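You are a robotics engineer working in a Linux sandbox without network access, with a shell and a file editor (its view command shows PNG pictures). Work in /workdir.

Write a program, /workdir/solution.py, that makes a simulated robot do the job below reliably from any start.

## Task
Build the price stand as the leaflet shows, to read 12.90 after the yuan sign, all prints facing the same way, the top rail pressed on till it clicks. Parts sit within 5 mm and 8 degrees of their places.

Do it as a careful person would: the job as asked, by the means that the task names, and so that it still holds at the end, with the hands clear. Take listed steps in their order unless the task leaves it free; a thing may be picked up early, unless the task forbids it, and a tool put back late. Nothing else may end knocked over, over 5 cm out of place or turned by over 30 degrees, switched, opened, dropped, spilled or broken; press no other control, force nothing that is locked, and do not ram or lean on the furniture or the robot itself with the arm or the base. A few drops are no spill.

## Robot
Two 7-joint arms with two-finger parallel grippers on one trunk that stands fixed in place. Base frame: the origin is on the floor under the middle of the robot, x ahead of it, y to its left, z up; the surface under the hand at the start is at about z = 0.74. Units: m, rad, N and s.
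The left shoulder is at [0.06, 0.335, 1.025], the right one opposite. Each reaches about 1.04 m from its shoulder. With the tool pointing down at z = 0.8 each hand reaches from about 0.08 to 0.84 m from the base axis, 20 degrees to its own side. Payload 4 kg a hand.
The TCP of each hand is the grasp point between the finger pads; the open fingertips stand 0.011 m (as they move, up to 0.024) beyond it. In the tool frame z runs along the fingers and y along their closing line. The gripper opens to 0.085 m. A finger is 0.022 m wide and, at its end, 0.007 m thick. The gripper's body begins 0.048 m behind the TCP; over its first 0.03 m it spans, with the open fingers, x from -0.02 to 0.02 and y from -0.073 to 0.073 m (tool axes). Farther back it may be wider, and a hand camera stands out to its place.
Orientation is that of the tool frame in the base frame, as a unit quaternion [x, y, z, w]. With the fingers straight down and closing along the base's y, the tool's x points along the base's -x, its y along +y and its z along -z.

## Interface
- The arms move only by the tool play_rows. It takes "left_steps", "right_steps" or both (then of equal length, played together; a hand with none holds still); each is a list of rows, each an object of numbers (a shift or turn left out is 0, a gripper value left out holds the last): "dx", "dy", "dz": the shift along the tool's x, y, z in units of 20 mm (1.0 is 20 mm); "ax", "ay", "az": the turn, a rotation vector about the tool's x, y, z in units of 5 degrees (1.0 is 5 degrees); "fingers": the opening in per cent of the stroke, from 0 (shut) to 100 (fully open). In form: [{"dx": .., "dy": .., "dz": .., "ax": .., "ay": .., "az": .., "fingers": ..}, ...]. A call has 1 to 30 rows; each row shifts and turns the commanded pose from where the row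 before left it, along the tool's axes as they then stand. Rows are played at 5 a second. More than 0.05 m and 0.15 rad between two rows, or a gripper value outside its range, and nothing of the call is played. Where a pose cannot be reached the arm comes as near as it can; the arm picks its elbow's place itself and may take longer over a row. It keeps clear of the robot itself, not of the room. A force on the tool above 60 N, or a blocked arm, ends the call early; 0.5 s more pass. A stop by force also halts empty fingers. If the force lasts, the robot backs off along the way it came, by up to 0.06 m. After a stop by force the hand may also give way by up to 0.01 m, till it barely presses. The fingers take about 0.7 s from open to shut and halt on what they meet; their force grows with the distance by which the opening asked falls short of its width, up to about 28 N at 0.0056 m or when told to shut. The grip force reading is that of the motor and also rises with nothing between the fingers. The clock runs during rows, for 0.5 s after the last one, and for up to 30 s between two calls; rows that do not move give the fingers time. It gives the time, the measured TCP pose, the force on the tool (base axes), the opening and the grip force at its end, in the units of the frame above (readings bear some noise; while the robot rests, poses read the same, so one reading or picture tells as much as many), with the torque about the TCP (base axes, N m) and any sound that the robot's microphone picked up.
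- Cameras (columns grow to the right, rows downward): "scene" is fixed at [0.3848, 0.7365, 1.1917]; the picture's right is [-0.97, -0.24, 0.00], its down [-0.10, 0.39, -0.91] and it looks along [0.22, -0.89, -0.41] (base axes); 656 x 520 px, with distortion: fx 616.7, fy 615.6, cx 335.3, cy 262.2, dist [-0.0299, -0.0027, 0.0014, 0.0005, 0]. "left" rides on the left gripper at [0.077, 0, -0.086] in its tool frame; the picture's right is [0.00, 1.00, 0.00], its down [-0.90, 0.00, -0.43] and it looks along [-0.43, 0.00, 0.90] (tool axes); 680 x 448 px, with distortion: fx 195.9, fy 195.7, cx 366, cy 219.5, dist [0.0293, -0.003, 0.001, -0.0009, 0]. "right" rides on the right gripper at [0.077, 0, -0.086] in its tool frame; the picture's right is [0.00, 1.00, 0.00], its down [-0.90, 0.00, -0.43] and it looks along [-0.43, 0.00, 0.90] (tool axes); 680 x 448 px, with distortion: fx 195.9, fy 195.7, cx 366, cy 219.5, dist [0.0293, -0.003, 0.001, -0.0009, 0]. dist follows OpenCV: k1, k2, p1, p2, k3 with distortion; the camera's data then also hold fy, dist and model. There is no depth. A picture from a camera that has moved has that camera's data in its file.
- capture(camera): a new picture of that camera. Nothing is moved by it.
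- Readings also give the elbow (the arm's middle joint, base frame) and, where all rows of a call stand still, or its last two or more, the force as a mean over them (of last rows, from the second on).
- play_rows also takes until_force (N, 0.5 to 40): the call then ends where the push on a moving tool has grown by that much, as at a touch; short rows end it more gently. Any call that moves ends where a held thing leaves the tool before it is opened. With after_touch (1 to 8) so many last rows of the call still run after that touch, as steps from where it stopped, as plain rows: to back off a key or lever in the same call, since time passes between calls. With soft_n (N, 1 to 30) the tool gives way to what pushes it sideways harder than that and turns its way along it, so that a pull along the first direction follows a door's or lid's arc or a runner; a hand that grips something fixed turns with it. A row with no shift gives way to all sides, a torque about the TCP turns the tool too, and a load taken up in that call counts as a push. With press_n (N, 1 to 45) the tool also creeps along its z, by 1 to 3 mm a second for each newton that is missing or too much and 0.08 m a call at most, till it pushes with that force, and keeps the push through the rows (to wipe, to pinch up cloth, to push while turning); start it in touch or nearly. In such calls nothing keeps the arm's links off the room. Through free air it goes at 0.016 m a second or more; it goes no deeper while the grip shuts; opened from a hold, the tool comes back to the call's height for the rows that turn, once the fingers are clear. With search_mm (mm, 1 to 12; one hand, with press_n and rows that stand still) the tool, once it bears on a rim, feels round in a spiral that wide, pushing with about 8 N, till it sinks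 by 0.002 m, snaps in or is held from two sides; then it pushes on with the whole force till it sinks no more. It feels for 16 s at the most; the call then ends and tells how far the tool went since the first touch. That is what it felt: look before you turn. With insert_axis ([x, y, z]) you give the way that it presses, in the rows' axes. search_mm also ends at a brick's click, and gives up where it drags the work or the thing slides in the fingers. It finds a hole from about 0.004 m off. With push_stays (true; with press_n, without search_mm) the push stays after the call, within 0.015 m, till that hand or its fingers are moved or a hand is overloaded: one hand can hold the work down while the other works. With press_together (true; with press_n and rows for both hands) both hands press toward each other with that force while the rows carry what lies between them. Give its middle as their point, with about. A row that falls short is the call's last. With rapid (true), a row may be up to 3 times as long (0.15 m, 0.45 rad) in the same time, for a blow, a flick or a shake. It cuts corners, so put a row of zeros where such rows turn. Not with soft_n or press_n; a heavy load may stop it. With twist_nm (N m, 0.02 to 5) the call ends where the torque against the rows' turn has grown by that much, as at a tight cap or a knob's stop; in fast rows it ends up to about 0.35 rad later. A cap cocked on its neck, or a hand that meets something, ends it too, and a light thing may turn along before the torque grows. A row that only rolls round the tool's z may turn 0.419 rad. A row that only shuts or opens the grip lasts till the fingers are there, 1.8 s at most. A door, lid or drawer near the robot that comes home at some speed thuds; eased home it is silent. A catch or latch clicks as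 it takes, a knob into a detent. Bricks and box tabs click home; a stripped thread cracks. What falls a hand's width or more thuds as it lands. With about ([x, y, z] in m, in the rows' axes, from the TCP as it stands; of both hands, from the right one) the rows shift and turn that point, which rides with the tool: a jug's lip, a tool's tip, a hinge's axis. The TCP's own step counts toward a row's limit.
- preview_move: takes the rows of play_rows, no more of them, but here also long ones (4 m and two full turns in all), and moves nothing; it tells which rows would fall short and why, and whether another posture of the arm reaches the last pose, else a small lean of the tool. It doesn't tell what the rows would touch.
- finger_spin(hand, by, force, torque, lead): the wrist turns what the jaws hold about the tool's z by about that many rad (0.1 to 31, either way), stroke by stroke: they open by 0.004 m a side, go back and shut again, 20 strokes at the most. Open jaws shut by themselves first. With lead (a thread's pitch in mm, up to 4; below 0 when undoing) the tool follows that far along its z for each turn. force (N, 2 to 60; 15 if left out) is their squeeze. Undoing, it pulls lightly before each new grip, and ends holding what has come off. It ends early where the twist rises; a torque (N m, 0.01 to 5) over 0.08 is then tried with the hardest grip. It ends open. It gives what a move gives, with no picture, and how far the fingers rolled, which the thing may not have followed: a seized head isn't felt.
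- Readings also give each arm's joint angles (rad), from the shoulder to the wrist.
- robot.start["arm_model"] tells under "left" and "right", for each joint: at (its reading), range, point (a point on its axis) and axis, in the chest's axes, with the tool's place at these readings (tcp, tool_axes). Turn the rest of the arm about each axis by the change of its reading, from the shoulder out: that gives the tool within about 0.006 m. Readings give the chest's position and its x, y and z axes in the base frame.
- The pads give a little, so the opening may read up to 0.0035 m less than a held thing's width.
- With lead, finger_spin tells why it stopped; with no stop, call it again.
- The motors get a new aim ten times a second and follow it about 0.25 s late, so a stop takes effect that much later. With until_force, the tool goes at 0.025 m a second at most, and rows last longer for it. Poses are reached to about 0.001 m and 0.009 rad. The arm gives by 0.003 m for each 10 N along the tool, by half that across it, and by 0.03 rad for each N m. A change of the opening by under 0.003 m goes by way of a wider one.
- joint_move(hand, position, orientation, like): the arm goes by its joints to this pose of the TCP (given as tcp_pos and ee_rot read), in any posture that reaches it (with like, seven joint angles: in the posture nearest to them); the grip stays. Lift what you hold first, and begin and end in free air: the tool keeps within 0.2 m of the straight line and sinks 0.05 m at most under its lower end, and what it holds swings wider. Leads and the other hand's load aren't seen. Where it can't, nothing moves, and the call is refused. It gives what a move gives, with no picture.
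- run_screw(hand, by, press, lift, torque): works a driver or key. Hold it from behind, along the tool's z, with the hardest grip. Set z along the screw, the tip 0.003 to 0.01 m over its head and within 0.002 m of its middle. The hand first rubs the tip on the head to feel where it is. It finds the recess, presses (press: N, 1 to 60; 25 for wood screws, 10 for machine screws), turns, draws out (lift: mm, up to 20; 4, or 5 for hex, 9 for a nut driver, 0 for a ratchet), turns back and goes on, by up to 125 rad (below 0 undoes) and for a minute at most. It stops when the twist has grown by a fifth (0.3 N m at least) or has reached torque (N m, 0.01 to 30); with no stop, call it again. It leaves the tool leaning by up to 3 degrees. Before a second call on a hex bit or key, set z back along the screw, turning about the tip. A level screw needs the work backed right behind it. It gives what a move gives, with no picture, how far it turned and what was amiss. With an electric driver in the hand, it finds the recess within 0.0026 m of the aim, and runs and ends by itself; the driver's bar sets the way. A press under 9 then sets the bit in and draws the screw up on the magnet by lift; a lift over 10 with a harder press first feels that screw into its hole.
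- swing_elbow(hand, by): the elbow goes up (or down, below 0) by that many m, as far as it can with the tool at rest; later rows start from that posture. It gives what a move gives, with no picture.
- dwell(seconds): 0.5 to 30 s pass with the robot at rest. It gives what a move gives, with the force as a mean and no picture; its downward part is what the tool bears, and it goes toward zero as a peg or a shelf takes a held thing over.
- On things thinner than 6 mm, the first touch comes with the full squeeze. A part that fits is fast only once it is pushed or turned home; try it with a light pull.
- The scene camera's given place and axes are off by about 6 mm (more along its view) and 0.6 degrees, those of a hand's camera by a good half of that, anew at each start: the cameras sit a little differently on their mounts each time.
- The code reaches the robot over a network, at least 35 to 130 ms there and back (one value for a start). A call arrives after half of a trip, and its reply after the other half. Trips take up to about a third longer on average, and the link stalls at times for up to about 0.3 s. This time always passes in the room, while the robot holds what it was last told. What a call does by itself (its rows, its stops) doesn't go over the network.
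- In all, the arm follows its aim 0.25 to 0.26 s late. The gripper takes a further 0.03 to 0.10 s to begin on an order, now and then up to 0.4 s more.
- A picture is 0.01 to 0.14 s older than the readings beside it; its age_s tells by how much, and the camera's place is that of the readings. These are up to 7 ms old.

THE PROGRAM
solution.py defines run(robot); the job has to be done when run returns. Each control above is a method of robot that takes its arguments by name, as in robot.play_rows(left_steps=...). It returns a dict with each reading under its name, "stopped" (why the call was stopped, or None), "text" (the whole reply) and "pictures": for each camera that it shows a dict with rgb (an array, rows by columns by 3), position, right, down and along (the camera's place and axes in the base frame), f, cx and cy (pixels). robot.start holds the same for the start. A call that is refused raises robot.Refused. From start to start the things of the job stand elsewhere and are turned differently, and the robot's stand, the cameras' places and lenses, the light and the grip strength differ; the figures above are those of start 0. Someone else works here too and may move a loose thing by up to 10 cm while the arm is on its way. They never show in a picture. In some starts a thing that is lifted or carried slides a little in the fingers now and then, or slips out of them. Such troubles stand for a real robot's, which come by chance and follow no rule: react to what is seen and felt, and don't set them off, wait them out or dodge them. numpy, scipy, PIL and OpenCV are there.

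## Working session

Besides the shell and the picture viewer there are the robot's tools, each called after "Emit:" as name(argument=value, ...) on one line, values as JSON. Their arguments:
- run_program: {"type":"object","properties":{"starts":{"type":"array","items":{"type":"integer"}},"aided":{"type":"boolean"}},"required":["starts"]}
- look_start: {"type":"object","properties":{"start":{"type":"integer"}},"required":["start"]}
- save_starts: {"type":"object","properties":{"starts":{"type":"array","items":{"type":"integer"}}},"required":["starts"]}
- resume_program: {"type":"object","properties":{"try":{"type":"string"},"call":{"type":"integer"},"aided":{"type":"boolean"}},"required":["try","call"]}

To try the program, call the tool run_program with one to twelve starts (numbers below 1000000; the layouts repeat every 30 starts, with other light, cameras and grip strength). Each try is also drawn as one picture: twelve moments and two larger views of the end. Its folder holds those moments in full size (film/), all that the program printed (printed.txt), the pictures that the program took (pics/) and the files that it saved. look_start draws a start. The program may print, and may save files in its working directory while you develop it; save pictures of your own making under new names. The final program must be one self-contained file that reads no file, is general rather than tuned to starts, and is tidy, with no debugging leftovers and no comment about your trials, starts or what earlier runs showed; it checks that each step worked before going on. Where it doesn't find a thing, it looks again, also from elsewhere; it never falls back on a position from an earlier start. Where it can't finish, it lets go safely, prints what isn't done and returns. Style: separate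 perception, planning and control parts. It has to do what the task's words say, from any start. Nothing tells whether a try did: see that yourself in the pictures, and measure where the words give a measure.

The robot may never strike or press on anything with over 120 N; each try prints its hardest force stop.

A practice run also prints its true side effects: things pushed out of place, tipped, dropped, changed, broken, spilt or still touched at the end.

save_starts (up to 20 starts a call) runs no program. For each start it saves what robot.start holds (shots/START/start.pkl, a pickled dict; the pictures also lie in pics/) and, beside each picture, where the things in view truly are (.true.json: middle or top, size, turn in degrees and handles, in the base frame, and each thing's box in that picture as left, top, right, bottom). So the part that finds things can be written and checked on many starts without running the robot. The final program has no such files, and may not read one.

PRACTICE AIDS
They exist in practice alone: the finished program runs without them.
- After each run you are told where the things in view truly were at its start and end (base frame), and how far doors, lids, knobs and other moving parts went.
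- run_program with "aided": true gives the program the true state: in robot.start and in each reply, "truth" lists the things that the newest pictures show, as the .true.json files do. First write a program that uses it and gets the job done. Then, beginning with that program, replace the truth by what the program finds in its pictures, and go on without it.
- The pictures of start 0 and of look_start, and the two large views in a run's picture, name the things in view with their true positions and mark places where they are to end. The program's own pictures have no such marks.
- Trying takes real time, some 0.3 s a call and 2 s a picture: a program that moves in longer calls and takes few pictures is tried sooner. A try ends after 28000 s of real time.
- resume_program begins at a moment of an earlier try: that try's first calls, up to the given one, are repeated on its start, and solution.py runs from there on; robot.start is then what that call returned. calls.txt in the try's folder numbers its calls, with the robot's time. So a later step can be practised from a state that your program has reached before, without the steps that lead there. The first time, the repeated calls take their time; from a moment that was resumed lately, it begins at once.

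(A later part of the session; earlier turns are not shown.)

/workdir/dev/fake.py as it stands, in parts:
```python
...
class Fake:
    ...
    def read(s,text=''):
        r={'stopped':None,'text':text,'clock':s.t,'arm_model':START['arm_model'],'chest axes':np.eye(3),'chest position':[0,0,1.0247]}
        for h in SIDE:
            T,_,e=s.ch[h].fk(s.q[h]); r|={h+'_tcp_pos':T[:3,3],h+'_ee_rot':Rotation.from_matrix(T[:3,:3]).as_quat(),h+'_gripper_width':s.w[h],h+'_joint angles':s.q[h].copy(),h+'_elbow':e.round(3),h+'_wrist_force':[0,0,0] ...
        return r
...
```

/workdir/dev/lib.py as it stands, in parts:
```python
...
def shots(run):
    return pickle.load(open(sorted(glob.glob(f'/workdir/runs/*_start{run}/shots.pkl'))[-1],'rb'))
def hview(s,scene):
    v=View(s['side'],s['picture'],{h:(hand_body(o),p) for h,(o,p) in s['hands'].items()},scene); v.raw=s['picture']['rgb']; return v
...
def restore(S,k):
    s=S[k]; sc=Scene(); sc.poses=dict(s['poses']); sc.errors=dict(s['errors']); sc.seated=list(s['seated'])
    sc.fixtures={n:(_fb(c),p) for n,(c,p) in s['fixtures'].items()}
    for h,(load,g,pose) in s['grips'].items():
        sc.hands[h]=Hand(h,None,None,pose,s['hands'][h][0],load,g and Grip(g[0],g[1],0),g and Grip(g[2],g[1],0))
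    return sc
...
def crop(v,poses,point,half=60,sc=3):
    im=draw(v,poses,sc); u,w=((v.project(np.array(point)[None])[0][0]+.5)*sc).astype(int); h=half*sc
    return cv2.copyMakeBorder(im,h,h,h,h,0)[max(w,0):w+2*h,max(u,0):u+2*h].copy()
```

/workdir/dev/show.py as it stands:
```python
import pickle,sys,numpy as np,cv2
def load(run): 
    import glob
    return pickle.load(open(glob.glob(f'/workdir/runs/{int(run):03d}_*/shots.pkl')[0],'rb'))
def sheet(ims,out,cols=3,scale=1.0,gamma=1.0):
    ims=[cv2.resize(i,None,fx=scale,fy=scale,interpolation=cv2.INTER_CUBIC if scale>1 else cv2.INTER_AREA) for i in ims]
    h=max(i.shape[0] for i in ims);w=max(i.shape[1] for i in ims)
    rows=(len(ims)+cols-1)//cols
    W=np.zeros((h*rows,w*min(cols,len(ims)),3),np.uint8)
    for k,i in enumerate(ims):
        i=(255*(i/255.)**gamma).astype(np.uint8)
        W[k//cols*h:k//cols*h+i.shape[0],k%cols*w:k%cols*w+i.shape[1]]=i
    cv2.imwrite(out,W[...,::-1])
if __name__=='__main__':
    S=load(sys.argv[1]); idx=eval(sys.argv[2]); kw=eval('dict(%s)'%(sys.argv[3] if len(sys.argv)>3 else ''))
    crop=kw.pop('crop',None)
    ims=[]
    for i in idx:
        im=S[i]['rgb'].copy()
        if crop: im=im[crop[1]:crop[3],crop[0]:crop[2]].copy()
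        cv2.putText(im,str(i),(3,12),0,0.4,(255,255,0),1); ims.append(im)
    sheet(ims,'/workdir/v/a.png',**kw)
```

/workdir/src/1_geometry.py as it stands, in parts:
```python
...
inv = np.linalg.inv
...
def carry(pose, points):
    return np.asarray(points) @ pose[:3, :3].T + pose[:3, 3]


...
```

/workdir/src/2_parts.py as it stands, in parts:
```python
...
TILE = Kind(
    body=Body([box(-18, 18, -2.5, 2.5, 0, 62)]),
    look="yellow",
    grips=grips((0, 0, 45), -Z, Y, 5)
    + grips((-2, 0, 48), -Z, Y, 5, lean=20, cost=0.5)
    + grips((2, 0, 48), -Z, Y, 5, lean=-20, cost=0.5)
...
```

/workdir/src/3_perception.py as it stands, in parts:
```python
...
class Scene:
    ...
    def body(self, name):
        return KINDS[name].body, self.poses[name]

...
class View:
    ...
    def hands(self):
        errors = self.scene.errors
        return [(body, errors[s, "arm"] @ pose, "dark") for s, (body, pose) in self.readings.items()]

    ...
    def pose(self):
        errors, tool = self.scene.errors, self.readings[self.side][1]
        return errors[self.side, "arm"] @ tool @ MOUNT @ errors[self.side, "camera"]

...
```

```bash
cd /workdir && cat src/6_job*; cat dev/lib.py
```

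```text
# ======================================================================================
# The job
# ======================================================================================

STEPS = ("foot", *SEATS)


class Scout:
    """Takes the cameras to where they are needed, and keeps the scene true to what they see."""

    def __init__(self, rig):
        self.rig, self.scene, self.arms = rig, rig.scene, rig.arms
        self.posts = {}  # for each hand, from where it last watched the stand

    def survey(self, second_round):
        """Views of the whole table by both hands, as far as they can get to their poses."""
        views = []
        for side, arm in self.arms.items():
            arm.other.park()
            for pose in survey_poses(side, second_round):
                with suppress(Setback):
                    if not arm.hand.load and arm.go(pose, STROKE):
                        views += self.rig.look(arm)
        return views

    def look_round(self, target, distance, count, but=()):
        """Views of a point from several sides, by the nearer hand as far as it can."""
        free = [arm for arm in self.arms.values() if not arm.hand.load]
        free.sort(key=lambda arm: norm(arm.pose[:3, 3] - target) - 2 * SIDE[arm.side] * target[1])
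        views = []
        for arm in [arm for arm in free for _ in range(count)]:
            merit = fresh_angle(views, target)
            with suppress(Setback):
                arm.go_first(viewpoints(self.scene, arm.hand, target, distance, merit, but), opening=0)
                views += self.rig.look(arm)
            if len(views) == count:
                break
        return views

    def find_everything(self):
        scene, views = self.scene, self.survey(False)
        for attempt in range(3):
            missing = take_stock(scene, views)
            for arm in self.arms.values():
                arm.update()
            if not missing:
                return
            views += self.survey(True) if attempt == 0 else []
            for name in [name for name in missing if name in scene.poses][:3]:
                views += self.look_round(scene.middle(name), 0.2, 2, but=[name])
        raise Setback(f"not found: {', '.join(missing)}")

    def find_again(self, name):
        """Looks for a part that fell or was moved: near its last place, then everywhere."""
        scene, kind, last = self.scene, KINDS[name], self.scene.lost[name]
        for arm in self.arms.values():
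            if arm.hand.load:
                arm.park()
        near = np.r_[carry(last, kind.body.middle)[:2], TABLE + 0.03]
        area = np.repeat(near[:2], 2) + [-0.3, 0.3, -0.3, 0.3]
        usual = [last] + ([scene.seat(name)] if is_in_turn(scene, name) else [])
        usual += [scene.fixtures[f"holder of {name}"][1]] if name in HOLDERS else []
        views, tried = [], []
        for attempt in range(3):
            views += self.survey(attempt == 2) if attempt else self.look_round(near, 0.27, 3)
            found = locate(scene, views, name, usual, TABLE_AREA if attempt else area)
            for pose, share in found[:2]:
                middle = carry(pose, kind.body.middle)
                if share > 0.25 and all(norm(middle - other) > 0.01 for other in tried):
                    tried.append(middle)
                    if self.study(name, pose):
                        return
        raise Setback(f"the {name} isn't to be seen")

    def study(self, name, rough):
        """Looks closely at where a part seems to be. Says whether it is there."""
        scene, kind = self.scene, KINDS[name]
        scene.move(name, rough)
        middle = scene.middle(name)
        views = self.look_round(middle, 0.14 + 0.7 * kind.body.radius, 3, but=[name])
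        scene.forget(name)
        area = np.repeat(middle[:2], 2) + [-0.08, 0.08, -0.08, 0.08]
        pose, _ = locate(scene, views, name, [rough], area)[0]
        pose, lead = right_way_round(scene, views, name, pose, rough)
        if support(scene, views, name, pose) < 0.45:
            return False
        scene.move(name, pose)
        scene.leads[name] = lead
        return True

    def confirm(self, views, name, loose):
        """Refits a part at rest; if it has moved, it counts as lost."""
        pose, share = best_fit(self.scene, views, name, [self.scene.poses[name]], loose)
        distance, angle = gap(pose, self.scene.poses[name])
        if share < SURE or distance > 5 * MM or angle > 6:
            self.scene.forget(name)
            raise Setback(f"the {name} isn't where it was")
        self.scene.move(name, pose)

    def check_seat(self, views, name):
        """Finds where a part has come to rest that was left in its seat."""
        scene = self.scene
        guesses = [scene.poses[name], nearest_seat(scene, name)]
        pose, share = best_fit(scene, views, name, guesses, slack(1, 1, 3, 2, 1, 1))
        if share < SURE:
            scene.forget(name)
            raise Setback(f"the {name} isn't to be seen in its seat")
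        scene.move(name, pose)

    def watch_stand(self, arm):
        """Puts a hand where its camera sees the stand while the other works on it."""
        post = inv(self.scene.poses["foot"]) @ arm.pose
        if arm.side not in self.posts or gap(post, self.posts[arm.side])[0] > 0.015:
            arm.go_first(watch_posts(self.scene, arm.hand), opening=0)
            self.posts[arm.side] = inv(self.scene.poses["foot"]) @ arm.pose

    def show(self, arm):
        """Shows the held part's hidden face to the other camera, to see which way up it is."""
        scene, hand, name = self.scene, arm.hand, arm.hand.load
        arm.go_first(showings(scene, hand))
        facing = 8 * arm.pose[:3, 2]
        poses = viewpoints(scene, arm.other.hand, scene.middle(name), 0.19, lambda ways: ways @ facing, [name])
        arm.other.go_first(poses, opening=0)
        views = self.rig.look(arm, arm.other)
        measure_load(scene, views, hand)
        pose, scene.leads[name] = right_way_round(scene, views, name, scene.poses[name])
        hand.grip = hand.first_grip = replace(hand.grip, pose=inv(pose) @ arm.pose)
        arm.update()
        arm.other.park()


class Builder:
    """Goes through the leaflet's steps."""

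    def __init__(self, robot):
        self.scene = Scene()
        self.rig = Rig(robot, self.scene)
        self.scout = Scout(self.rig)
        self.arms = self.rig.arms
        self.tamps = dict.fromkeys(SEATS, 0)
        self.pulls = 0
        self.clicked = False

    # ---- Handling ----

    def holder_of(self, name):
        return next((arm for arm in self.arms.values() if arm.hand.load == name), None)

    def take_hold(self, name, extra=lambda side, tool: 0.0):
        """Grips a part at rest. Gives the arm that holds it."""
        scene = self.scene
        for grasp in itertools.islice(grasps(scene, name, extra), 6):
            arm = self.arms[grasp.side]
            if is_in_turn(scene, name) and seat_options(scene, arm.side, name, grasp.grip):
                self.scout.watch_stand(arm.other)
            else:
                arm.other.park()
            if arm.go_past(grasp.tool(scene.poses[name]) @ shift(z=-APPROACH), grasp.opening):
                break
        else:
            scene.forget(name)
            raise Setback(f"there is no free grip on the {name}")
        self.scout.confirm(self.rig.look(arm), name, 0.3 * resting_slack(name, scene.poses[name]))
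        try:
            arm.close_on(name, grasp)
        except Setback:
            scene.forget(name)
            raise
        return arm

    def pick_up(self, name):
        arm = self.take_hold(name)
        arm.lift(30 * MM)
        measure_load(self.scene, self.rig.look(arm), arm.hand)
        return arm

    def set_down(self, arm, zones):
        """Stands the held part on the open table."""
        arm.other.make_room()
        places = free_places(self.scene, arm.hand, zones)
        tool = arm.go_first(places, lambda tool: shift(z=20 * MM) @ tool)
        arm.follow([shift(z=-4 * MM) @ tool], step=0.002, until_force=3)
        arm.let_go()

    def hand_over(self, giver):
        """Passes a part held by its edges to the other hand, which takes it by the top."""
        scene, name, taker = self.scene, giver.hand.load, giver.other
        taker.park()
        if not scene.is_oriented(name):
            self.scout.show(giver)
        _, grasp = giver.go_first(meetings(scene, giver.hand), lambda meeting: meeting[0])
        if not taker.go(grasp.tool(scene.poses[name]) @ shift(z=-0.08), grasp.opening):
            raise Setback("the hands can't meet", taker)
        measure_load(scene, self.rig.look(giver, taker), giver.hand)
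        taker.follow([grasp.tool(scene.poses[name]) @ shift(z=-APPROACH)], step=0.015)
        measure_load(scene, self.rig.look(giver, taker), giver.hand)
        taker.close_on(name, grasp)
        giver.let_go(8 * MM)
        giver.back_off(30 * MM)
        giver.park()

    def line_up(self, arm):
        """Brings the held part just over its seat, by both cameras. Gives the seat's turn."""
        scene, hand, name = self.scene, arm.hand, arm.hand.load
        self.scout.watch_stand(arm.other)
        twins = [twin for _, twin in seat_options(scene, arm.side, name, hand.grip)]
        twin = arm.go_first(twins, lambda twin: over_seat(scene, hand, twin, HOVER))
        for _ in range(4):
            views = self.rig.look(arm, arm.other)
            self.scout.confirm(views, "foot", slack(2, 2, 0.5, 0.05, 0.05, 1))
            if SEATS[name][0] != "foot":
                self.scout.confirm(views, SEATS[name][0], slack(0.5, 0.5, 0.5, 0.5, 0.3, 1))
            measure_load(scene, views, hand)
            goal = over_seat(scene, hand, twin, 3 * MM)
            error = (arm.pose - goal)[:3, 3]
            if norm(error[:2]) < 0.8 * MM and abs(error[2]) < 2 * MM and gap(arm.pose, goal)[1] < 1:
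                break
            arm.settle(goal)
        return twin

    def insert(self, arm):
        """Pushes the held part into its seat and lets go of it."""
        scene, hand, name = self.scene, arm.hand, arm.hand.load
        kind, twin, snaps = KINDS[name], self.line_up(arm), self.rig.snaps
        mouth = over_seat(scene, hand, twin, 0)
        if arm.follow([shift(z=-5 * MM) @ mouth], step=0.002, until_force=4):
            arm.press(5, 6, soft_n=2)
        if arm.pose[2, 3] > mouth[2, 3] - 3 * MM:
            arm.press(kind.push, 5, search_mm=4)
        arm.press(kind.push, int(8 + 300 * kind.depth), soft_n=2)
        self.clicked |= name == "top rail" and self.rig.snaps > snaps
        measure_load(scene, self.rig.look(arm, arm.other), hand)
        if seating(scene, name) == "out":
            arm.lift(15 * MM)
            raise Setback(f"the {name} didn't go in")
        arm.let_go()
        self.scout.check_seat(self.rig.look(arm, arm.other), name)

    def tamp(self, name):
        """Presses a part that stands in its seat home with the shut fingertips."""
        scene, kind, snaps = self.scene, KINDS[name], self.rig.snaps
        self.tamps[name] += 1
        side, tool = tamping_pose(scene, name)
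        arm = self.arms[side]
        self.scout.watch_stand(arm.other)
        arm.go_first([shift(z=0.02) @ tool], opening=0)
        arm.settle(shift(z=4 * MM) @ tool)
        arm.follow([shift(z=-3 * MM) @ tool], step=0.002, until_force=3)
        arm.press(kind.push * (1 + self.tamps[name] / 2), 15, soft_n=2)
        self.clicked |= name == "top rail" and self.rig.snaps > snaps
        arm.back_off(APPROACH)
        self.scout.check_seat(self.rig.look(arm, arm.other), name)

    # ---- Steps ----

    def place_foot(self):
        """Works toward a free foot where both hands can build on it. Says whether it is so."""
        scene = self.scene
        way = pull_to_site(scene) if self.pulls < 3 and "pole" not in scene.seated else np.zeros(3)
        zones = building_zones(scene.poses["foot"], way)
        arm = self.holder_of("top rail")
        if "cassette" not in scene.seated and (arm or room([scene.body("top rail")], zones) < 5 * MM):
            self.set_down(arm or self.pick_up("top rail"), zones)
        elif way.any():
            arm = self.take_hold("foot", lambda _, tool: -2 * abs(tool[:3, 1] @ unit(way)))
            self.pulls += 1
            centred = np.array([np.clip(way[0], -abs(way[1]), abs(way[1])), way[1], 0])
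            foot, stops = scene.poses["foot"], [shift(*step) @ arm.pose for step in (centred, way)]
            arm.follow(stops, step=0.005, until_force=28)
            arm.let_go(20 * MM)
            drawn, scene.poses["foot"] = stood("foot", scene.poses["foot"]), foot
            if not self.scout.study("foot", drawn):
                raise Setback("the foot isn't where it was drawn to")
        else:
            return True
        return False

    def fit_part(self, name):
        """Takes a part one stage nearer to its seat. Says whether it is seated."""
        scene, arm = self.scene, self.holder_of(name)
        if arm is None:
            state = seating(scene, name)
            silent = name == "top rail" and not self.clicked
            if state != "out" and (state == "high" or silent) and self.tamps[name] < 2:
                self.tamp(name)
                return False
            if state == "home":
                return True
            if is_upright(scene.poses[name]) and not scene.is_oriented(name):
                if not self.scout.study(name, scene.poses[name]):
                    raise Setback(f"the {name} isn't where it was")
            arm, self.tamps[name] = self.pick_up(name), 0
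        if seat_options(scene, arm.side, name, arm.hand.grip):
            self.insert(arm)
        elif can_stand(scene, name):
            self.set_down(arm, building_zones(scene.poses["foot"], np.zeros(3)))
        else:
            self.hand_over(arm)
        return False

    def do_step(self, name):
        """Works on one of the leaflet's steps until it is done."""
        reason = "too many tries"
        for _ in range(14):
            try:
                for lost in sorted(self.scene.lost, key=list(KINDS).index):
                    self.scout.find_again(lost)
                if self.place_foot() and (name == "foot" or self.fit_part(name)):
                    self.scene.seated.append(name)
                    return
            except Setback as setback:
                reason = setback
                with suppress(Setback):
                    self.rig.call("dwell", seconds=1)
                    if setback.stuck:
                        setback.stuck.free_itself()
        raise Setback(f"{name}: {reason}")

    def build(self):
        for arm in self.arms.values():
            arm.home()
        self.scout.find_everything()
        for name in STEPS:
            self.do_step(name)

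    def stand_down(self):
        """Puts down what is still held and takes the hands away."""
        for arm in self.arms.values():
            with suppress(Setback):
                if arm.hand.load:
                    self.set_down(arm, [])
            with suppress(Setback):
                arm.park()


def run(robot):
    builder = Builder(robot)
    try:
        builder.build()
        print("The price stand is built.")
    except Setback as setback:
        left = [name for name in STEPS if name not in builder.scene.seated]
        print(f"Stopped ({setback}). Not done: {', '.join(left) or 'the last check'}.")
    finally:
        builder.stand_down()
import glob,sys,pickle,time
sys.path.insert(0,'/workdir/dev')
for _f in sorted(glob.glob('/workdir/src/[1-9]_*.py')): exec(compile(open(_f).read(),_f,'exec'))
from show import sheet
np.set_printoptions(suppress=True,linewidth=200,precision=4)
TRUE={'price stand foot':'foot','square pole':'pole','figure cassette':'cassette','yuan sign tile':'tile yuan','figure one tile':'tile 1','figure two tile':'tile 2','figure nine tile':'tile 9','figure nought tile':'tile 0','sale star':'star','name plate':'name plate','top rail':'top rail','figure five tile':'tile 5','figure seven tile':'tile 7'}
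def tpose(t): return shift(t['centre'][0],t['centre'][1],t['foot_top_z'][0])@turn('z',t['yaw'])
def camT(s):
    U,_,V=np.linalg.svd(np.c_[s['right'],s['down'],s['along']]); return frame(U@V,s['position'])
def mkview(s,scene,given=False):
    r=s['read']; hands={h:(hand_body(r[h+'_gripper_width']),frame(Rotation.from_quat(r[h+'_ee_rot']).as_matrix(),r[h+'_tcp_pos'])) for h in SIDE}
    if given: hands[s['cam']]=(hands[s['cam']][0],camT(s)@inv(MOUNT))
    v=View(s['cam'],s,hands,scene); v.raw=s['rgb']; return v
def draw(v,poses,sc=2,edges=True,rows=448):
    im=cv2.resize(v.raw[:rows],None,fx=sc,fy=sc,interpolation=cv2.INTER_CUBIC)
    for n,p in poses.items():
        n=n.split('#')[0]
        P,N,o,w=match_edges(v,KINDS[n],p,v.scene.bodies(but=[n]),2)
        for q,e in zip(((v.project(P)[0]+.5)*sc-.5).round().astype(int),o): cv2.circle(im,tuple(map(int,q)),0 if sc<2 else 1,(0,255,0) if abs(e)<.8 else (255,0,255),-1)
    return im
def show6(p): return np.r_[p[:3,3]*1000,Rotation.from_matrix(p[:3,:3]).as_euler('xyz',degrees=True)].round(1)
def calibrated(run):
    import os
    S=pickle.load(open(f'/workdir/runs/015_start{run}/shots.pkl','rb'))
    T={TRUE[t['name']]:tpose(t) for s in S[:14] for t in s['truth'] if t['name'] in TRUE}
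    scene=Scene(); V=[mkview(s,scene,True) for s in S if s['cam']!='scene']; scene.poses=dict(T); scene.fixtures=[(b,T[n],'grey') for n,b in HOLDERS.items()]
    f=f'/workdir/dev/cal{run}.pkl'
    if not os.path.exists(f):
        scene.poses|=fit(scene,V[:7 if run=='120' else 14],{n:(p,STANDING*(.02 if n not in ('foot','top rail') else 1)) for n,p in T.items() if n not in('pole','name plate','star')},(10,8,6,4,3,2,2),True)
        pickle.dump((scene.errors,scene.poses),open(f,'wb'))
    scene.errors,scene.poses=pickle.load(open(f,'rb'))
    return S,scene,V
def ortho(v,M,plane,lim,res=.2,off=0.,bodies=()):
    a=np.arange(lim[0],lim[1],res);b=np.arange(lim[3],lim[2],-res);A,B=np.meshgrid(a,b);O=A*0+off
    P=np.stack({'xy':(A,B,O),'xz':(A,O,B),'yz':(O,A,B)}[plane],-1)/1000
    im=cv2.remap(v.raw,v.project(carry(M,P))[0].astype(np.float32),None,cv2.INTER_CUBIC)
    k={'xy':2,'xz':1,'yz':0}[plane]; e=carry(inv(M),v.pose[:3,3])*1000
    for body in bodies:
        q=body.points*1000; q=e+(q-e)*((off-e[k])/(q[:,k]-e[k]))[:,None]; q=np.delete(q,k,1)
        for x,y in q: cv2.circle(im,(int((x-lim[0])/res),int((lim[3]-y)/res)),1,(0,255,255),-1)
    return im
def shots(run):
    return pickle.load(open(sorted(glob.glob(f'/workdir/runs/*_start{run}/shots.pkl'))[-1],'rb'))
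def hview(s,scene):
    v=View(s['side'],s['picture'],{h:(hand_body(o),p) for h,(o,p) in s['hands'].items()},scene); v.raw=s['picture']['rgb']; return v
def truths(S): return {n:tpose(t) for s in S for n,t in s['truth'].items() if n}
SURVEYS=[210,223,222,219,220,224,212,232,213,217,237,239]
def restore(S,k):
    s=S[k]; sc=Scene(); sc.poses=dict(s['poses']); sc.errors=dict(s['errors']); sc.seated=list(s['seated'])
    sc.fixtures={n:(_fb(c),p) for n,(c,p) in s['fixtures'].items()}
    for h,(load,g,pose) in s['grips'].items():
        sc.hands[h]=Hand(h,None,None,pose,s['hands'][h][0],load,g and Grip(g[0],g[1],0),g and Grip(g[2],g[1],0))
    return sc
_FB={}
def _fb(c):
    if c.tobytes() not in _FB: _FB[c.tobytes()]=Body(c,.03)
    return _FB[c.tobytes()]
def crop(v,poses,point,half=60,sc=3):
    im=draw(v,poses,sc); u,w=((v.project(np.array(point)[None])[0][0]+.5)*sc).astype(int); h=half*sc
    return cv2.copyMakeBorder(im,h,h,h,h,0)[max(w,0):w+2*h,max(u,0):u+2*h].copy()
```

```bash
cd /workdir && grep -n -E "load|confirm|check_seat|SETB|way round" runs/019_start245/log.txt | cut -c1-210 | sed -n 1,140p
```

```text
13:  41.6  way round foot [6, 7, 8, 9] (574.3 -38.6 739.2|-0.1 -0.1 97.0) lead 3.1 sup 0.83
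14:  41.6  way round cassette [6, 7, 8, 9] (739.5 210.5 746.2|0.3 0.3 -89.8) lead 4.1 sup 0.83
15:  41.6  way round star [6, 7, 8, 9] (698.8 -296.5 746.5|-1.7 -0.1 -90.1) lead 3.6 sup 0.84
16:  41.6  way round top rail [6, 7, 8, 9] (635.1 208.3 746.5|0.9 0.1 85.7) lead inf sup 0.88
17:  41.6  way round name plate [6, 7, 8, 9] (554.3 239.8 746.2|1.9 0.0 -90.0) lead 0.7 sup 0.61
18:  41.6  way round pole [6, 7, 8, 9] (554.1 119.3 746.0|-0.9 0.4 89.4) lead inf sup 0.50
36:  78.1      confirm foot [10] sup 0.92 moved (-0.4 0.2 0.1|0.0 -0.0 0.0) ERR [-2.3 -0.8 -0. ] -0.0
44:  99.3      way round foot [11, 12, 13] (462.1 -32.4 740.7|-0.0 0.1 96.6) lead 1.8 sup 0.67
50: 111.0      way round name plate [14, 15, 16] (552.5 240.1 747.1|-1.4 -0.0 -90.0) lead 0.7 sup 0.79
54: 122.5      confirm name plate [17] sup 0.86 moved (-0.5 0.2 0.0|0.0 -0.0 0.1) ERR [-1.9  0.6  1.1] 0.1
57: 128.8    load name plate [18] sup 0.84 slid (0.9 -0.3 -3.8|0.0 0.2 -0.2) ERR [-1.7 -0.9 -2.7] -0.2 off seat 
60: 136.1      confirm foot [19, 20] sup 0.75 moved (1.2 0.2 -0.5|-0.0 0.0 -0.0) ERR [-2.2  0.8  0.2] -0.4
61: 136.1      load name plate [19, 20] sup 0.67 slid (-1.4 -0.3 1.3|-0.0 0.2 0.1) ERR [-1.4 -1.9  2.8] -0.3 off seat (-3.6 -0.6 28.6|0.2 -0.0 0.1)
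62: 137.6      confirm foot [21, 22] sup 0.73 moved (-0.2 -0.3 -0.0|-0.0 0.0 0.0) ERR [-1.9  0.6  0.1] -0.4
63: 137.6      load name plate [21, 22] sup 0.61 slid (-0.1 -0.2 3.4|0.4 -0.6 0.1) ERR [-1.  -0.5  4.6] -0.3 off seat (1.3 -0.2 12.5|0.3 -1.1 0.1)
64: 141.8      confirm foot [23, 24] sup 0.76 moved (-0.0 0.3 0.1|-0.0 0.0 0.1) ERR [-2.2  0.5  0.3] -0.3
65: 141.8      load name plate [23, 24] sup 0.57 slid (-0.2 -0.4 1.7|0.0 -0.0 -0.3) ERR [-1.  -0.8  2.4] 0.2 off seat (-0.5 -0.6 10.1|-0.6 0.4 -0.5)
68: 146.7      load name plate [25, 26] sup 0.58 slid (-2.6 -0.5 2.0|0.2 -0.5 -0.5) ERR [-0.3 -3.3  2.8] -0.5 off seat (-2.7 -1.6 2.6|0.6 -0.7 -0.2)
69: 150.2      check_seat name plate [27, 28] sup 0.71 off seat (-2.8 -1.4 2.9|0.1 -0.7 0.0) high ERR [-0.6 -3.4  3.2] -0.3
74: 159.2      check_seat name plate [29, 30] sup 0.79 off seat (-2.9 -1.2 1.1|-0.8 -0.4 0.1) home ERR [-1.2 -3.4  1.4] -0.3
78: 162.4      confirm pole [31] sup 0.47 moved (1.3 -0.1 -0.0|-0.0 0.0 0.1) ERR [-1.8  1.1  0.5] 180.0
81: 169.7    load pole [32] sup 0.68 slid (0.5 0.1 -3.0|-0.2 1.8 -0.1) ERR [-1.6  2.7 -3. ] 179.7 off seat 
84: 173.6      confirm foot [33, 34] sup 0.77 moved (-0.1 -0.3 0.5|0.0 0.0 -0.2) ERR [-1.9  0.5  0.8] -0.5
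85: 173.6      load pole [33, 34] sup 0.55 slid (-1.9 0.2 2.9|-0.2 0.1 0.0) ERR [-2.3 -1.5  3. ] 180.0 off seat (-2.6 -0.2 54.7|-0.1 -1.6 0.5)
86: 175.5      confirm foot [35, 36] sup 0.77 moved (0.3 -0.2 0.4|0.0 0.0 -0.0) ERR [-1.7  0.8  1.2] -0.5
87: 175.5      load pole [35, 36] sup 0.54 slid (-2.1 0.0 4.1|0.0 -0.4 0.0) ERR [-1.5 -1.6  3.9] 179.5 off seat (0.4 -0.0 37.2|0.2 -0.9 0.0)
90: 182.2      load pole [37, 38] sup 0.51 slid (-1.2 0.1 3.4|-0.1 -0.7 -0.1) ERR [-1.5 -0.8  3.8] 179.6 off seat (-0.9 -0.1 2.1|-0.1 -0.7 0.1)
91: 185.5      check_seat pole [39, 40] sup 0.48 off seat (-0.7 0.2 0.6|-0.6 -0.2 0.2) home ERR [-2.1 -0.3  2.3] 179.7
95: 193.4      confirm cassette [41] sup 0.68 moved (-0.4 -1.2 0.0|-0.2 0.0 -0.2) ERR [-2.2  0.4 -0.2] -0.2
98: 200.1    load cassette [42] sup 0.67 slid (0.8 -0.1 1.0|-0.3 -0.6 -0.1) ERR [-2.2  0.2  1.4] -0.6 off seat 
101: 208.0      confirm foot [43, 44] sup 0.77 moved (-0.3 0.4 -0.2|-0.0 0.0 -0.0) ERR [-2.1  0.5  1.1] -0.5
102: 208.0      confirm pole [43, 44] sup 0.65 moved (0.0 -0.0 0.0|0.1 0.0 -0.1) ERR [-2.4 -0.6  2.1] 179.6
103: 208.0      load cassette [43, 44] sup 0.63 slid (-1.3 0.2 1.8|-0.1 -0.2 0.2) ERR [-1.  -1.9  1.7] -0.1 off seat (-1.6 -0.3 44.1|-0.1 0.5 0.2)
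104: 211.6      confirm foot [45, 46] sup 0.75 moved (-0.2 -0.4 0.2|0.0 0.0 -0.1) ERR [-1.7  0.4  1.2] -0.6
105: 211.6      confirm pole [45, 46] sup 0.67 moved (-0.1 0.1 0.0|-0.1 -0.0 -0.0) ERR [-2.2 -0.8  2.3] 179.5
106: 211.6      load cassette [45, 46] sup 0.68 slid (-1.7 0.1 2.1|0.0 0.1 0.1) ERR [-0.8 -1.9  1.3] 0.3 off seat (-0.1 -0.1 31.5|0.2 0.1 -0.2)
109: 217.6      load cassette [47, 48] sup 0.66 slid (-1.3 0.2 2.1|-0.4 0.1 -0.1) ERR [-1.5 -1.2  1.9] -0.4 off seat (-0.7 -0.6 0.2|-0.4 0.4 0.1)
110: 221.2      check_seat cassette [49, 50] sup 0.70 off seat (-0.8 -0.7 0.2|0.8 0.2 -0.1) home ERR [-1.3 -1.4  2. ] -0.6
116: 229.4      confirm tile yuan [51] sup 0.34 moved (0.7 -0.7 0.0|0.0 0.0 -0.2) 
117: 229.4      SETBACK the tile yuan isn't where it was
126: 255.5        way round tile yuan [55, 56, 57] (548.7 -310.4 746.0|0.5 0.2 -90.0) lead 1.4 sup 0.68
129: 259.1      confirm tile yuan [58] sup 0.28 moved (0.9 -1.0 0.0|0.0 0.0 0.4) 
130: 259.1      SETBACK the tile yuan isn't where it was
139: 285.8        way round tile yuan [62, 63, 64] (549.2 -310.6 746.3|0.7 0.1 -90.0) lead 1.4 sup 0.81
142: 290.0      confirm tile yuan [65] sup 0.34 moved (0.8 -0.8 0.0|0.0 0.0 0.2) 
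143: 290.0      SETBACK the tile yuan isn't where it was
152: 316.2        way round tile yuan [69, 70, 71] (549.3 -311.2 745.5|1.0 -0.9 -90.4) lead 1.2 sup 0.74
155: 326.7      confirm tile yuan [72] sup 0.51 moved (-1.1 -0.3 0.0|0.0 -0.0 -0.0) ERR [-1.5  0.4 -0.5] -0.4
158: 332.1    load tile yuan [73] sup 0.57 slid (1.3 -0.2 6.1|0.3 0.3 -0.4) ERR [-1.9 -1.3  5.6] -0.7 off seat 
161: 339.8      confirm foot [74, 75] sup 0.76 moved (-0.9 1.0 -0.6|-0.0 -0.0 0.2) ERR [-2.5 -0.6  0.6] -0.4
162: 339.8      confirm cassette [74, 75] sup 0.75 moved (1.3 -0.5 0.9|0.0 -0.2 0.1) ERR [-1.7 -1.3  2.2] -0.3
163: 339.8      load tile yuan [74, 75] sup 0.57 slid (1.6 -0.4 4.2|0.3 0.8 -1.0) ERR [-1.7  0.1  2.9] -0.9 off seat (0.4 -0.5 55.7|-0.2 0.8 -0.6)
164: 341.6      confirm foot [76, 77] sup 0.75 moved (0.4 -0.5 -0.1|-0.0 0.0 0.0) ERR [-2.1 -0.2  0.5] -0.4
165: 341.6      confirm cassette [76, 77] sup 0.77 moved (0.6 -0.1 0.6|-0.2 -0.2 -0.1) ERR [-1.3  0.5  1.7] -0.4
166: 341.6      load tile yuan [76, 77] sup 0.52 slid (-0.6 0.2 -11.2|-0.6 0.3 -0.0) ERR [ -1.9  -2.  -12.4] -0.5 off seat (-2.3 0.9 29.3|-0.7 -0.7 0.9)
167: 343.7      confirm foot [78, 79] sup 0.75 moved (-0.3 0.5 -0.2|-0.0 0.0 -0.1) ERR [-2.5 -0.5  0.3] -0.5
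168: 343.7      confirm cassette [78, 79] sup 0.78 moved (0.2 -0.3 -0.1|-0.2 0.2 0.1) ERR [-1.7 -0.4  2.4] -0.3
169: 343.7      load tile yuan [78, 79] sup 0.68 slid (1.9 -0.2 4.0|0.3 0.7 -0.9) ERR [-1.6  0.1  4. ] -1.2 off seat (1.6 -1.6 60.6|0.9 0.5 -0.9)
170: 346.3      confirm foot [80, 81] sup 0.75 moved (0.2 -0.3 -0.0|-0.0 0.0 0.1) ERR [-2.3 -0.3  0.3] -0.4
171: 346.3      confirm cassette [80, 81] sup 0.79 moved (0.2 -0.1 0.2|0.1 -0.0 -0.1) ERR [-1.3 -0.1  2.5] -0.3
172: 346.3      load tile yuan [80, 81] sup 0.61 slid (1.7 -0.5 2.3|0.4 1.9 -1.3) ERR [-0.6  0.6  1.4] -0.7 off seat (-0.5 -0.5 43.0|-0.2 1.1 -0.4)
175: 355.1      load tile yuan [82, 83] sup 0.36 slid (-4.8 -0.6 4.2|0.2 9.9 -1.2) ERR [-1.  -0.8  3.1] -1.3 off seat (-6.7 -1.0 -1.1|-0.6 8.0 0.0)
176: 357.0      SETBACK the tile yuan didn't go in
179: 361.9      confirm foot [84, 85] sup 0.76 moved (-0.3 0.7 -0.0|-0.0 0.0 -0.0) ERR [-3.  -0.7  0.3] -0.4
180: 361.9      confirm cassette [84, 85] sup 0.79 moved (-0.4 0.0 -0.3|0.0 -0.3 0.5) ERR [-1.9 -0.1  1.3] 0.2
181: 361.9      load tile yuan [84, 85] sup 0.54 slid (1.9 -0.7 3.5|0.2 1.8 -1.4) ERR [-1.6  0.9  3. ] -1.4 off seat (7.1 0.4 57.5|0.2 -7.9 -0.6)
182: 366.9      confirm foot [86, 87] sup 0.75 moved (0.4 -0.7 0.0|-0.0 0.0 -0.0) ERR [-2.4 -0.3  0.3] -0.5
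183: 366.9      confirm cassette [86, 87] sup 0.79 moved (-0.0 -0.0 0.3|-0.1 -0.2 -0.5) ERR [-1.3  0.1  1.6] -0.4
184: 366.9      load tile yuan [86, 87] sup 0.50 slid (-0.6 0.3 -18.7|-0.8 0.2 -0.0) ERR [ -2.2  -1.5 -18.9] 0.3 off seat (-1.9 1.0 23.3|-0.9 -1.4 1.6)
185: 370.1      confirm foot [88, 89] sup 0.76 moved (-0.4 0.2 -0.0|-0.0 -0.0 -0.0) ERR [-2.5 -0.7  0.2] -0.5
186: 370.1      confirm cassette [88, 89] sup 0.79 moved (0.6 -0.2 -0.2|-0.2 0.5 0.0) ERR [-1.6 -0.3  2.4] -0.3
187: 370.1      load tile yuan [88, 89] sup 0.52 slid (1.3 -0.1 3.8|0.2 0.6 -0.7) ERR [-1.3 -0.5  3.5] -1.1 off seat (1.4 -0.8 67.2|1.5 -0.3 -0.7)
188: 372.5      confirm foot [90, 91] sup 0.76 moved (-0.1 -0.3 -0.0|-0.0 -0.0 -0.0) ERR [-2.3 -0.7  0.2] -0.5
189: 372.5      confirm cassette [90, 91] sup 0.80 moved (0.3 0.0 0.2|0.1 0.1 -0.0) ERR [-1.3  0.   2.6] -0.4
190: 372.5      load tile yuan [90, 91] sup 0.49 slid (1.2 -0.4 1.6|0.5 1.2 -0.8) ERR [-1.   0.3  0.9] -0.8 off seat (-0.5 -0.2 42.4|0.2 0.6 -0.4)
193: 380.2      load tile yuan [92, 93] sup 0.32 slid (1.2 -0.4 1.6|0.5 1.2 -0.8) ERR [-0.9  0.   0.7] -0.8 off seat (-0.5 -0.2 -2.9|-0.1 -0.1 -0.4)
194: 383.1      check_seat tile yuan [94, 95] sup 0.52 off seat (-1.1 -1.3 -1.7|-0.1 -0.4 0.8) home ERR [-0.8 -0.6  1.9] 0.5
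198: 390.5      confirm tile 1 [96] sup 0.57 moved (-0.3 -1.0 0.0|0.0 -0.0 -0.0) ERR [-1.9 -0.6 -0.7] 1.3
201: 398.8    load tile 1 [97] sup 0.57 slid (-1.2 -0.3 -0.8|0.3 -0.7 -0.4) ERR [-2.5  1.3 -2.1] -0.5 off seat 
204: 407.0      confirm foot [98, 99] sup 0.76 moved (0.3 0.6 0.0|-0.0 0.0 0.0) ERR [-2.9 -0.5  0.2] -0.5
205: 407.0      confirm cassette [98, 99] sup 0.79 moved (-0.3 -0.0 0.1|0.1 -0.6 -0.0) ERR [-1.7 -0.6  1.7] -0.4
206: 407.0      load tile 1 [98, 99] sup 0.65 slid (0.6 -0.2 4.3|0.2 0.4 -0.9) ERR [-1.2  0.7  3.2] -0.8 off seat (2.9 -0.5 62.9|-0.4 1.8 -0.4)
207: 408.7      confirm foot [100, 101] sup 0.74 moved (0.1 -0.5 -0.0|-0.0 0.0 -0.0) ERR [-2.4 -0.4  0.2] -0.5
208: 408.7      confirm cassette [100, 101] sup 0.79 moved (0.2 0.3 0.1|0.1 -0.0 -0.1) ERR [-1.4 -0.3  1.8] -0.5
209: 408.7      load tile 1 [100, 101] sup 0.58 slid (0.7 -0.3 2.7|0.4 1.0 -1.3) ERR [-0.8  0.4  2. ] -1.7 off seat (-0.3 0.1 42.6|0.3 0.9 -0.2)
210: 410.6      confirm foot [102, 103] sup 0.75 moved (0.1 0.2 0.1|-0.0 0.0 0.0) ERR [-2.6 -0.3  0.3] -0.5
211: 410.6      confirm cassette [102, 103] sup 0.79 moved (-0.2 0.1 -0.1|0.1 -0.0 -0.0) ERR [-1.6 -0.4  1.8] -0.5
212: 410.6      load tile 1 [102, 103] sup 0.65 slid (0.5 -0.4 4.7|0.3 1.0 -1.4) ERR [-0.8  0.5  4.3] -1.7 off seat (-0.6 -0.2 46.9|-0.4 -0.0 -0.2)
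215: 417.9      load tile 1 [104, 105] sup 0.39 slid (-21.4 -0.4 14.8|-0.5 31.4 -1.7) ERR [-0.4 -6.1  9.1] -2.1 off seat (-22.5 -1.2 10.1|-0.9 30.3 -0.7)
216: 419.7      SETBACK the tile 1 didn't go in
219: 424.8      confirm foot [106, 107] sup 0.71 moved (-0.7 0.1 0.2|-0.0 -0.0 -0.0) ERR [-2.6 -0.9  0.5] -0.5
220: 424.8      confirm cassette [106, 107] sup 0.77 moved (0.0 -0.0 -0.2|0.0 -0.4 0.2) ERR [-1.5 -0.4  1.7] -0.4
221: 424.8      load tile 1 [106, 107] sup 0.66 slid (1.2 -0.0 4.8|0.1 0.5 -0.3) ERR [-2.1 -0.8  4.2] -0.3 off seat (25.5 0.6 60.3|-0.2 -30.3 1.1)
222: 427.0      confirm foot [108, 109] sup 0.74 moved (0.7 0.4 -0.2|-0.0 0.0 0.0) ERR [-3.1 -0.3  0.3] -0.5
223: 427.0      confirm cassette [108, 109] sup 0.79 moved (-0.3 -0.3 0.3|0.3 -0.1 -0.1) ERR [-1.5 -0.   1.9] -0.4
224: 427.0      load tile 1 [108, 109] sup 0.52 slid (0.7 -0.2 2.3|0.3 0.6 -0.7) ERR [-1.   0.   1.9] -0.7 off seat (-1.1 -0.2 42.9|0.0 0.1 -0.2)
225: 428.9      confirm foot [110, 111] sup 0.75 moved (-0.0 -0.7 0.1|-0.0 0.0 0.0) ERR [-2.4 -0.2  0.4] -0.4
226: 428.9      confirm cassette [110, 111] sup 0.82 moved (-0.0 0.4 -0.0|-0.2 0.0 -0.1) ERR [-1.4 -0.1  1.9] -0.5
227: 428.9      load tile 1 [110, 111] sup 0.54 slid (-0.9 0.2 -17.1|-0.6 -0.1 -0.1) ERR [ -2.7  -1.4 -17.4] -0.1 off seat (-1.3 1.1 25.5|-0.4 -0.6 0.4)
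228: 433.0      confirm foot [112, 113] sup 0.75 moved (0.2 0.2 0.1|-0.0 0.0 -0.0) ERR [-2.7 -0.1  0.5] -0.4
229: 433.0      confirm cassette [112, 113] sup 0.79 moved (-0.3 -0.2 -0.1|-0.1 0.0 0.1) ERR [-1.5 -0.2  1.9] -0.4
230: 433.0      load tile 1 [112, 113] sup 0.56 slid (1.2 -0.2 4.6|0.4 0.3 -0.8) ERR [-1.7  0.7  3.5] -1.3 off seat (2.0 -0.6 66.4|1.1 0.4 -1.0)
233: 445.4      load tile 1 [114, 115] sup 0.33 slid (1.2 -0.2 4.6|0.4 0.3 -0.8) ERR [-1.6  1.   3.4] -1.3 off seat (-0.7 -0.3 0.3|-0.2 -0.2 0.1)
234: 448.8      check_seat tile 1 [116, 117] sup 0.56 off seat (-0.0 -0.3 -1.0|1.2 -0.0 0.1) home ERR [-0.9  0.8  2.1] -0.2
239: 457.0      confirm tile 2 [118] sup 0.41 moved (0.6 -1.2 0.0|-0.0 0.0 -0.1) ERR [-2.6 -1.8 -0.1] 0.0
242: 463.5    load tile 2 [119] sup 0.54 slid (0.5 -0.3 6.1|0.4 0.1 -0.5) ERR [-2.6 -2.6  6.3] -0.1 off seat 
245: 471.2      confirm foot [120, 121] sup 0.75 moved (-0.3 -0.2 -0.1|-0.0 -0.0 0.1) ERR [-2.4 -0.3  0.4] -0.4
246: 471.2      confirm cassette [120, 121] sup 0.76 moved (-0.3 0.1 -0.2|-0.3 -0.1 -0.1) ERR [-1.6 -0.8  1.6] -0.4
247: 471.2      load tile 2 [120, 121] sup 0.57 slid (-1.2 -0.0 3.4|0.0 -0.2 -0.4) ERR [-1.8 -0.2  2.6] -0.1 off seat (-0.4 1.1 54.1|-0.3 -0.4 0.3)
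248: 474.1      confirm foot [122, 123] sup 0.75 moved (-0.0 0.1 0.0|-0.0 0.0 -0.1) ERR [-2.5 -0.4  0.4] -0.5
249: 474.1      confirm cassette [122, 123] sup 0.78 moved (0.2 -0.1 0.2|0.1 0.0 0.0) ERR [-1.5 -0.7  1.8] -0.4
250: 474.1      load tile 2 [122, 123] sup 0.56 slid (-1.1 -0.1 4.0|0.3 0.3 -0.5) ERR [-1.7 -0.5  3.9] -0.2 off seat (0.2 0.4 46.0|0.5 0.4 0.3)
253: 481.4      load tile 2 [124, 125] sup 0.44 slid (-0.5 -0.0 2.5|0.0 -0.4 -0.0) ERR [-1.9 -0.   2.2] -0.2 off seat (0.1 -0.9 -0.7|-0.5 -0.4 0.2)
254: 484.8      check_seat tile 2 [126, 127] sup 0.61 off seat (0.0 -0.3 -0.8|1.4 0.2 0.1) home ERR [-1.4  0.2  2. ] -0.3
258: 491.6      confirm tile 9 [128] sup 0.64 moved (0.9 -0.5 0.0|0.0 0.0 -0.3) ERR [-3.  -1.4  0.5] -0.1
261: 497.0    load tile 9 [129] sup 0.46 slid (0.3 -0.1 0.5|0.2 0.1 -0.2) ERR [-2.  -1.7  1.2] -0.3 off seat 
264: 504.7      confirm foot [130, 131] sup 0.73 moved (-0.3 0.0 0.0|-0.0 -0.0 -0.0) ERR [-2.5 -0.7  0.4] -0.5
265: 504.7      confirm cassette [130, 131] sup 0.79 moved (0.3 0.1 0.0|0.0 0.0 0.0) ERR [-1.6 -0.6  1.9] -0.4
266: 504.7      load tile 9 [130, 131] sup 0.62 slid (0.1 0.1 2.8|-0.0 -0.3 -0.5) ERR [-1.6 -0.1  2.7] -0.7 off seat (-0.3 0.4 59.0|-0.4 -0.7 -0.3)
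267: 509.3      confirm foot [132, 133] sup 0.72 moved (-0.1 -0.2 -0.0|-0.0 -0.0 0.1) ERR [-2.3 -0.8  0.4] -0.4
268: 509.3      confirm cassette [132, 133] sup 0.81 moved (0.2 0.1 0.1|-0.0 0.0 -0.1) ERR [-1.5 -0.5  2. ] -0.4
269: 509.3      load tile 9 [132, 133] sup 0.57 slid (-0.6 -0.1 0.7|-0.1 0.4 -0.6) ERR [-1.8 -0.7  1.2] -0.3 off seat (-1.2 -0.1 42.5|0.1 0.9 0.2)
270: 512.1      confirm foot [134, 135] sup 0.72 moved (0.2 0.1 0.0|-0.0 -0.0 -0.1) ERR [-2.5 -0.6  0.5] -0.5
271: 512.1      confirm cassette [134, 135] sup 0.82 moved (-0.1 0.1 -0.0|0.1 -0.0 0.1) ERR [-1.6 -0.4  2. ] -0.4
272: 512.1      load tile 9 [134, 135] sup 0.57 slid (-0.3 0.0 2.7|-0.1 0.4 -0.4) ERR [-1.8 -0.1  3.7] -0.1 off seat (-0.1 1.0 46.9|0.1 -0.0 0.3)
273: 514.0      confirm foot [136, 137] sup 0.71 moved (0.1 -0.2 0.1|-0.0 -0.0 0.0) ERR [-2.3 -0.5  0.5] -0.5
274: 514.0      confirm cassette [136, 137] sup 0.82 moved (-0.0 0.0 0.0|-0.0 0.0 -0.0) ERR [-1.4 -0.3  2.1] -0.4
275: 514.0      load tile 9 [136, 137] sup 0.59 slid (-0.5 0.1 -11.7|-0.2 0.0 -0.4) ERR [ -2.   -0.6 -12.1] -0.0 off seat (0.1 0.3 30.1|0.1 -0.4 0.4)
278: 522.3      load tile 9 [138, 139] sup 0.49 slid (-0.1 -0.0 1.4|0.0 -0.1 -0.0) ERR [-1.5 -0.7  1.5] -0.2 off seat (-0.7 -0.2 7.7|0.1 -0.1 0.2)
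279: 525.4      check_seat tile 9 [140, 141] sup 0.74 off seat (-0.5 0.2 -1.8|-1.1 -0.3 -0.1) home ERR [-1.7 -1.6  1. ] -0.5
283: 532.3      confirm tile 0 [142] sup 0.58 moved (0.1 -1.3 0.0|0.0 -0.0 -0.3) ERR [-2.6 -1.  -0.3] 0.5
300: 579.4        way round tile 0 [146, 147, 148] (623.3 -189.3 808.7|-179.4 0.7 90.4) lead 0.1 sup 0.66
302: 579.4      SETBACK there is no free grip on the tile 0
311: 612.7        way round tile 0 [152, 153, 154] (622.8 -190.5 745.7|0.3 -0.0 -90.2) lead 0.0 sup 0.78
316: 626.1      way round tile 0 [155, 156, 157] (620.2 -189.4 746.7|-3.1 0.2 -91.8) lead 0.4 sup 0.61
320: 641.9      confirm tile 0 [158] sup 0.59 moved (0.7 -1.1 0.0|0.1 -0.0 1.6) ERR [-4.3 -1.2  0.7] -0.1
323: 648.4    load tile 0 [159] sup 0.55 slid (0.0 -0.2 -0.5|0.5 0.4 -0.3) ERR [-2.4 -0.9  0. ] -0.2 off seat 
326: 657.0      confirm foot [160, 161] sup 0.74 moved (-0.6 0.4 -0.0|-0.0 -0.0 -0.2) ERR [-2.6 -1.1  0.5] -0.6
327: 657.0      confirm cassette [160, 161] sup 0.77 moved (0.7 0.2 -0.3|0.0 0.5 0.2) ERR [-2.  -0.8  1.7] -0.4
328: 657.0      load tile 0 [160, 161] sup 0.64 slid (0.9 0.1 2.9|-0.1 -0.2 -0.5) ERR [-2.2  0.3  3.5] -0.8 off seat (-0.1 -0.1 60.9|-0.5 -0.9 -0.5)
```

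```bash
cd /workdir && cat > dev/t20.py <<'E'
exec(open('/workdir/dev/lib.py').read())
S=shots(245); ims=[]
for k in [76,77,102,103,134,135]:
    sc=restore(S,k); v=hview(S[k],sc)
    h=[h for h in sc.hands.values() if h.load][0]
    p=h.pose@inv(h.first_grip.pose)
    mid=carry(p,TILE.body.middle)
    ims.append(crop(v,{},mid,55,4)); ims.append(crop(v,{h.load:p},mid,55,4))
sheet(ims,'/workdir/v/a.png',4,1)
E
python3 dev/t20.py
```

```text
(no output)
```

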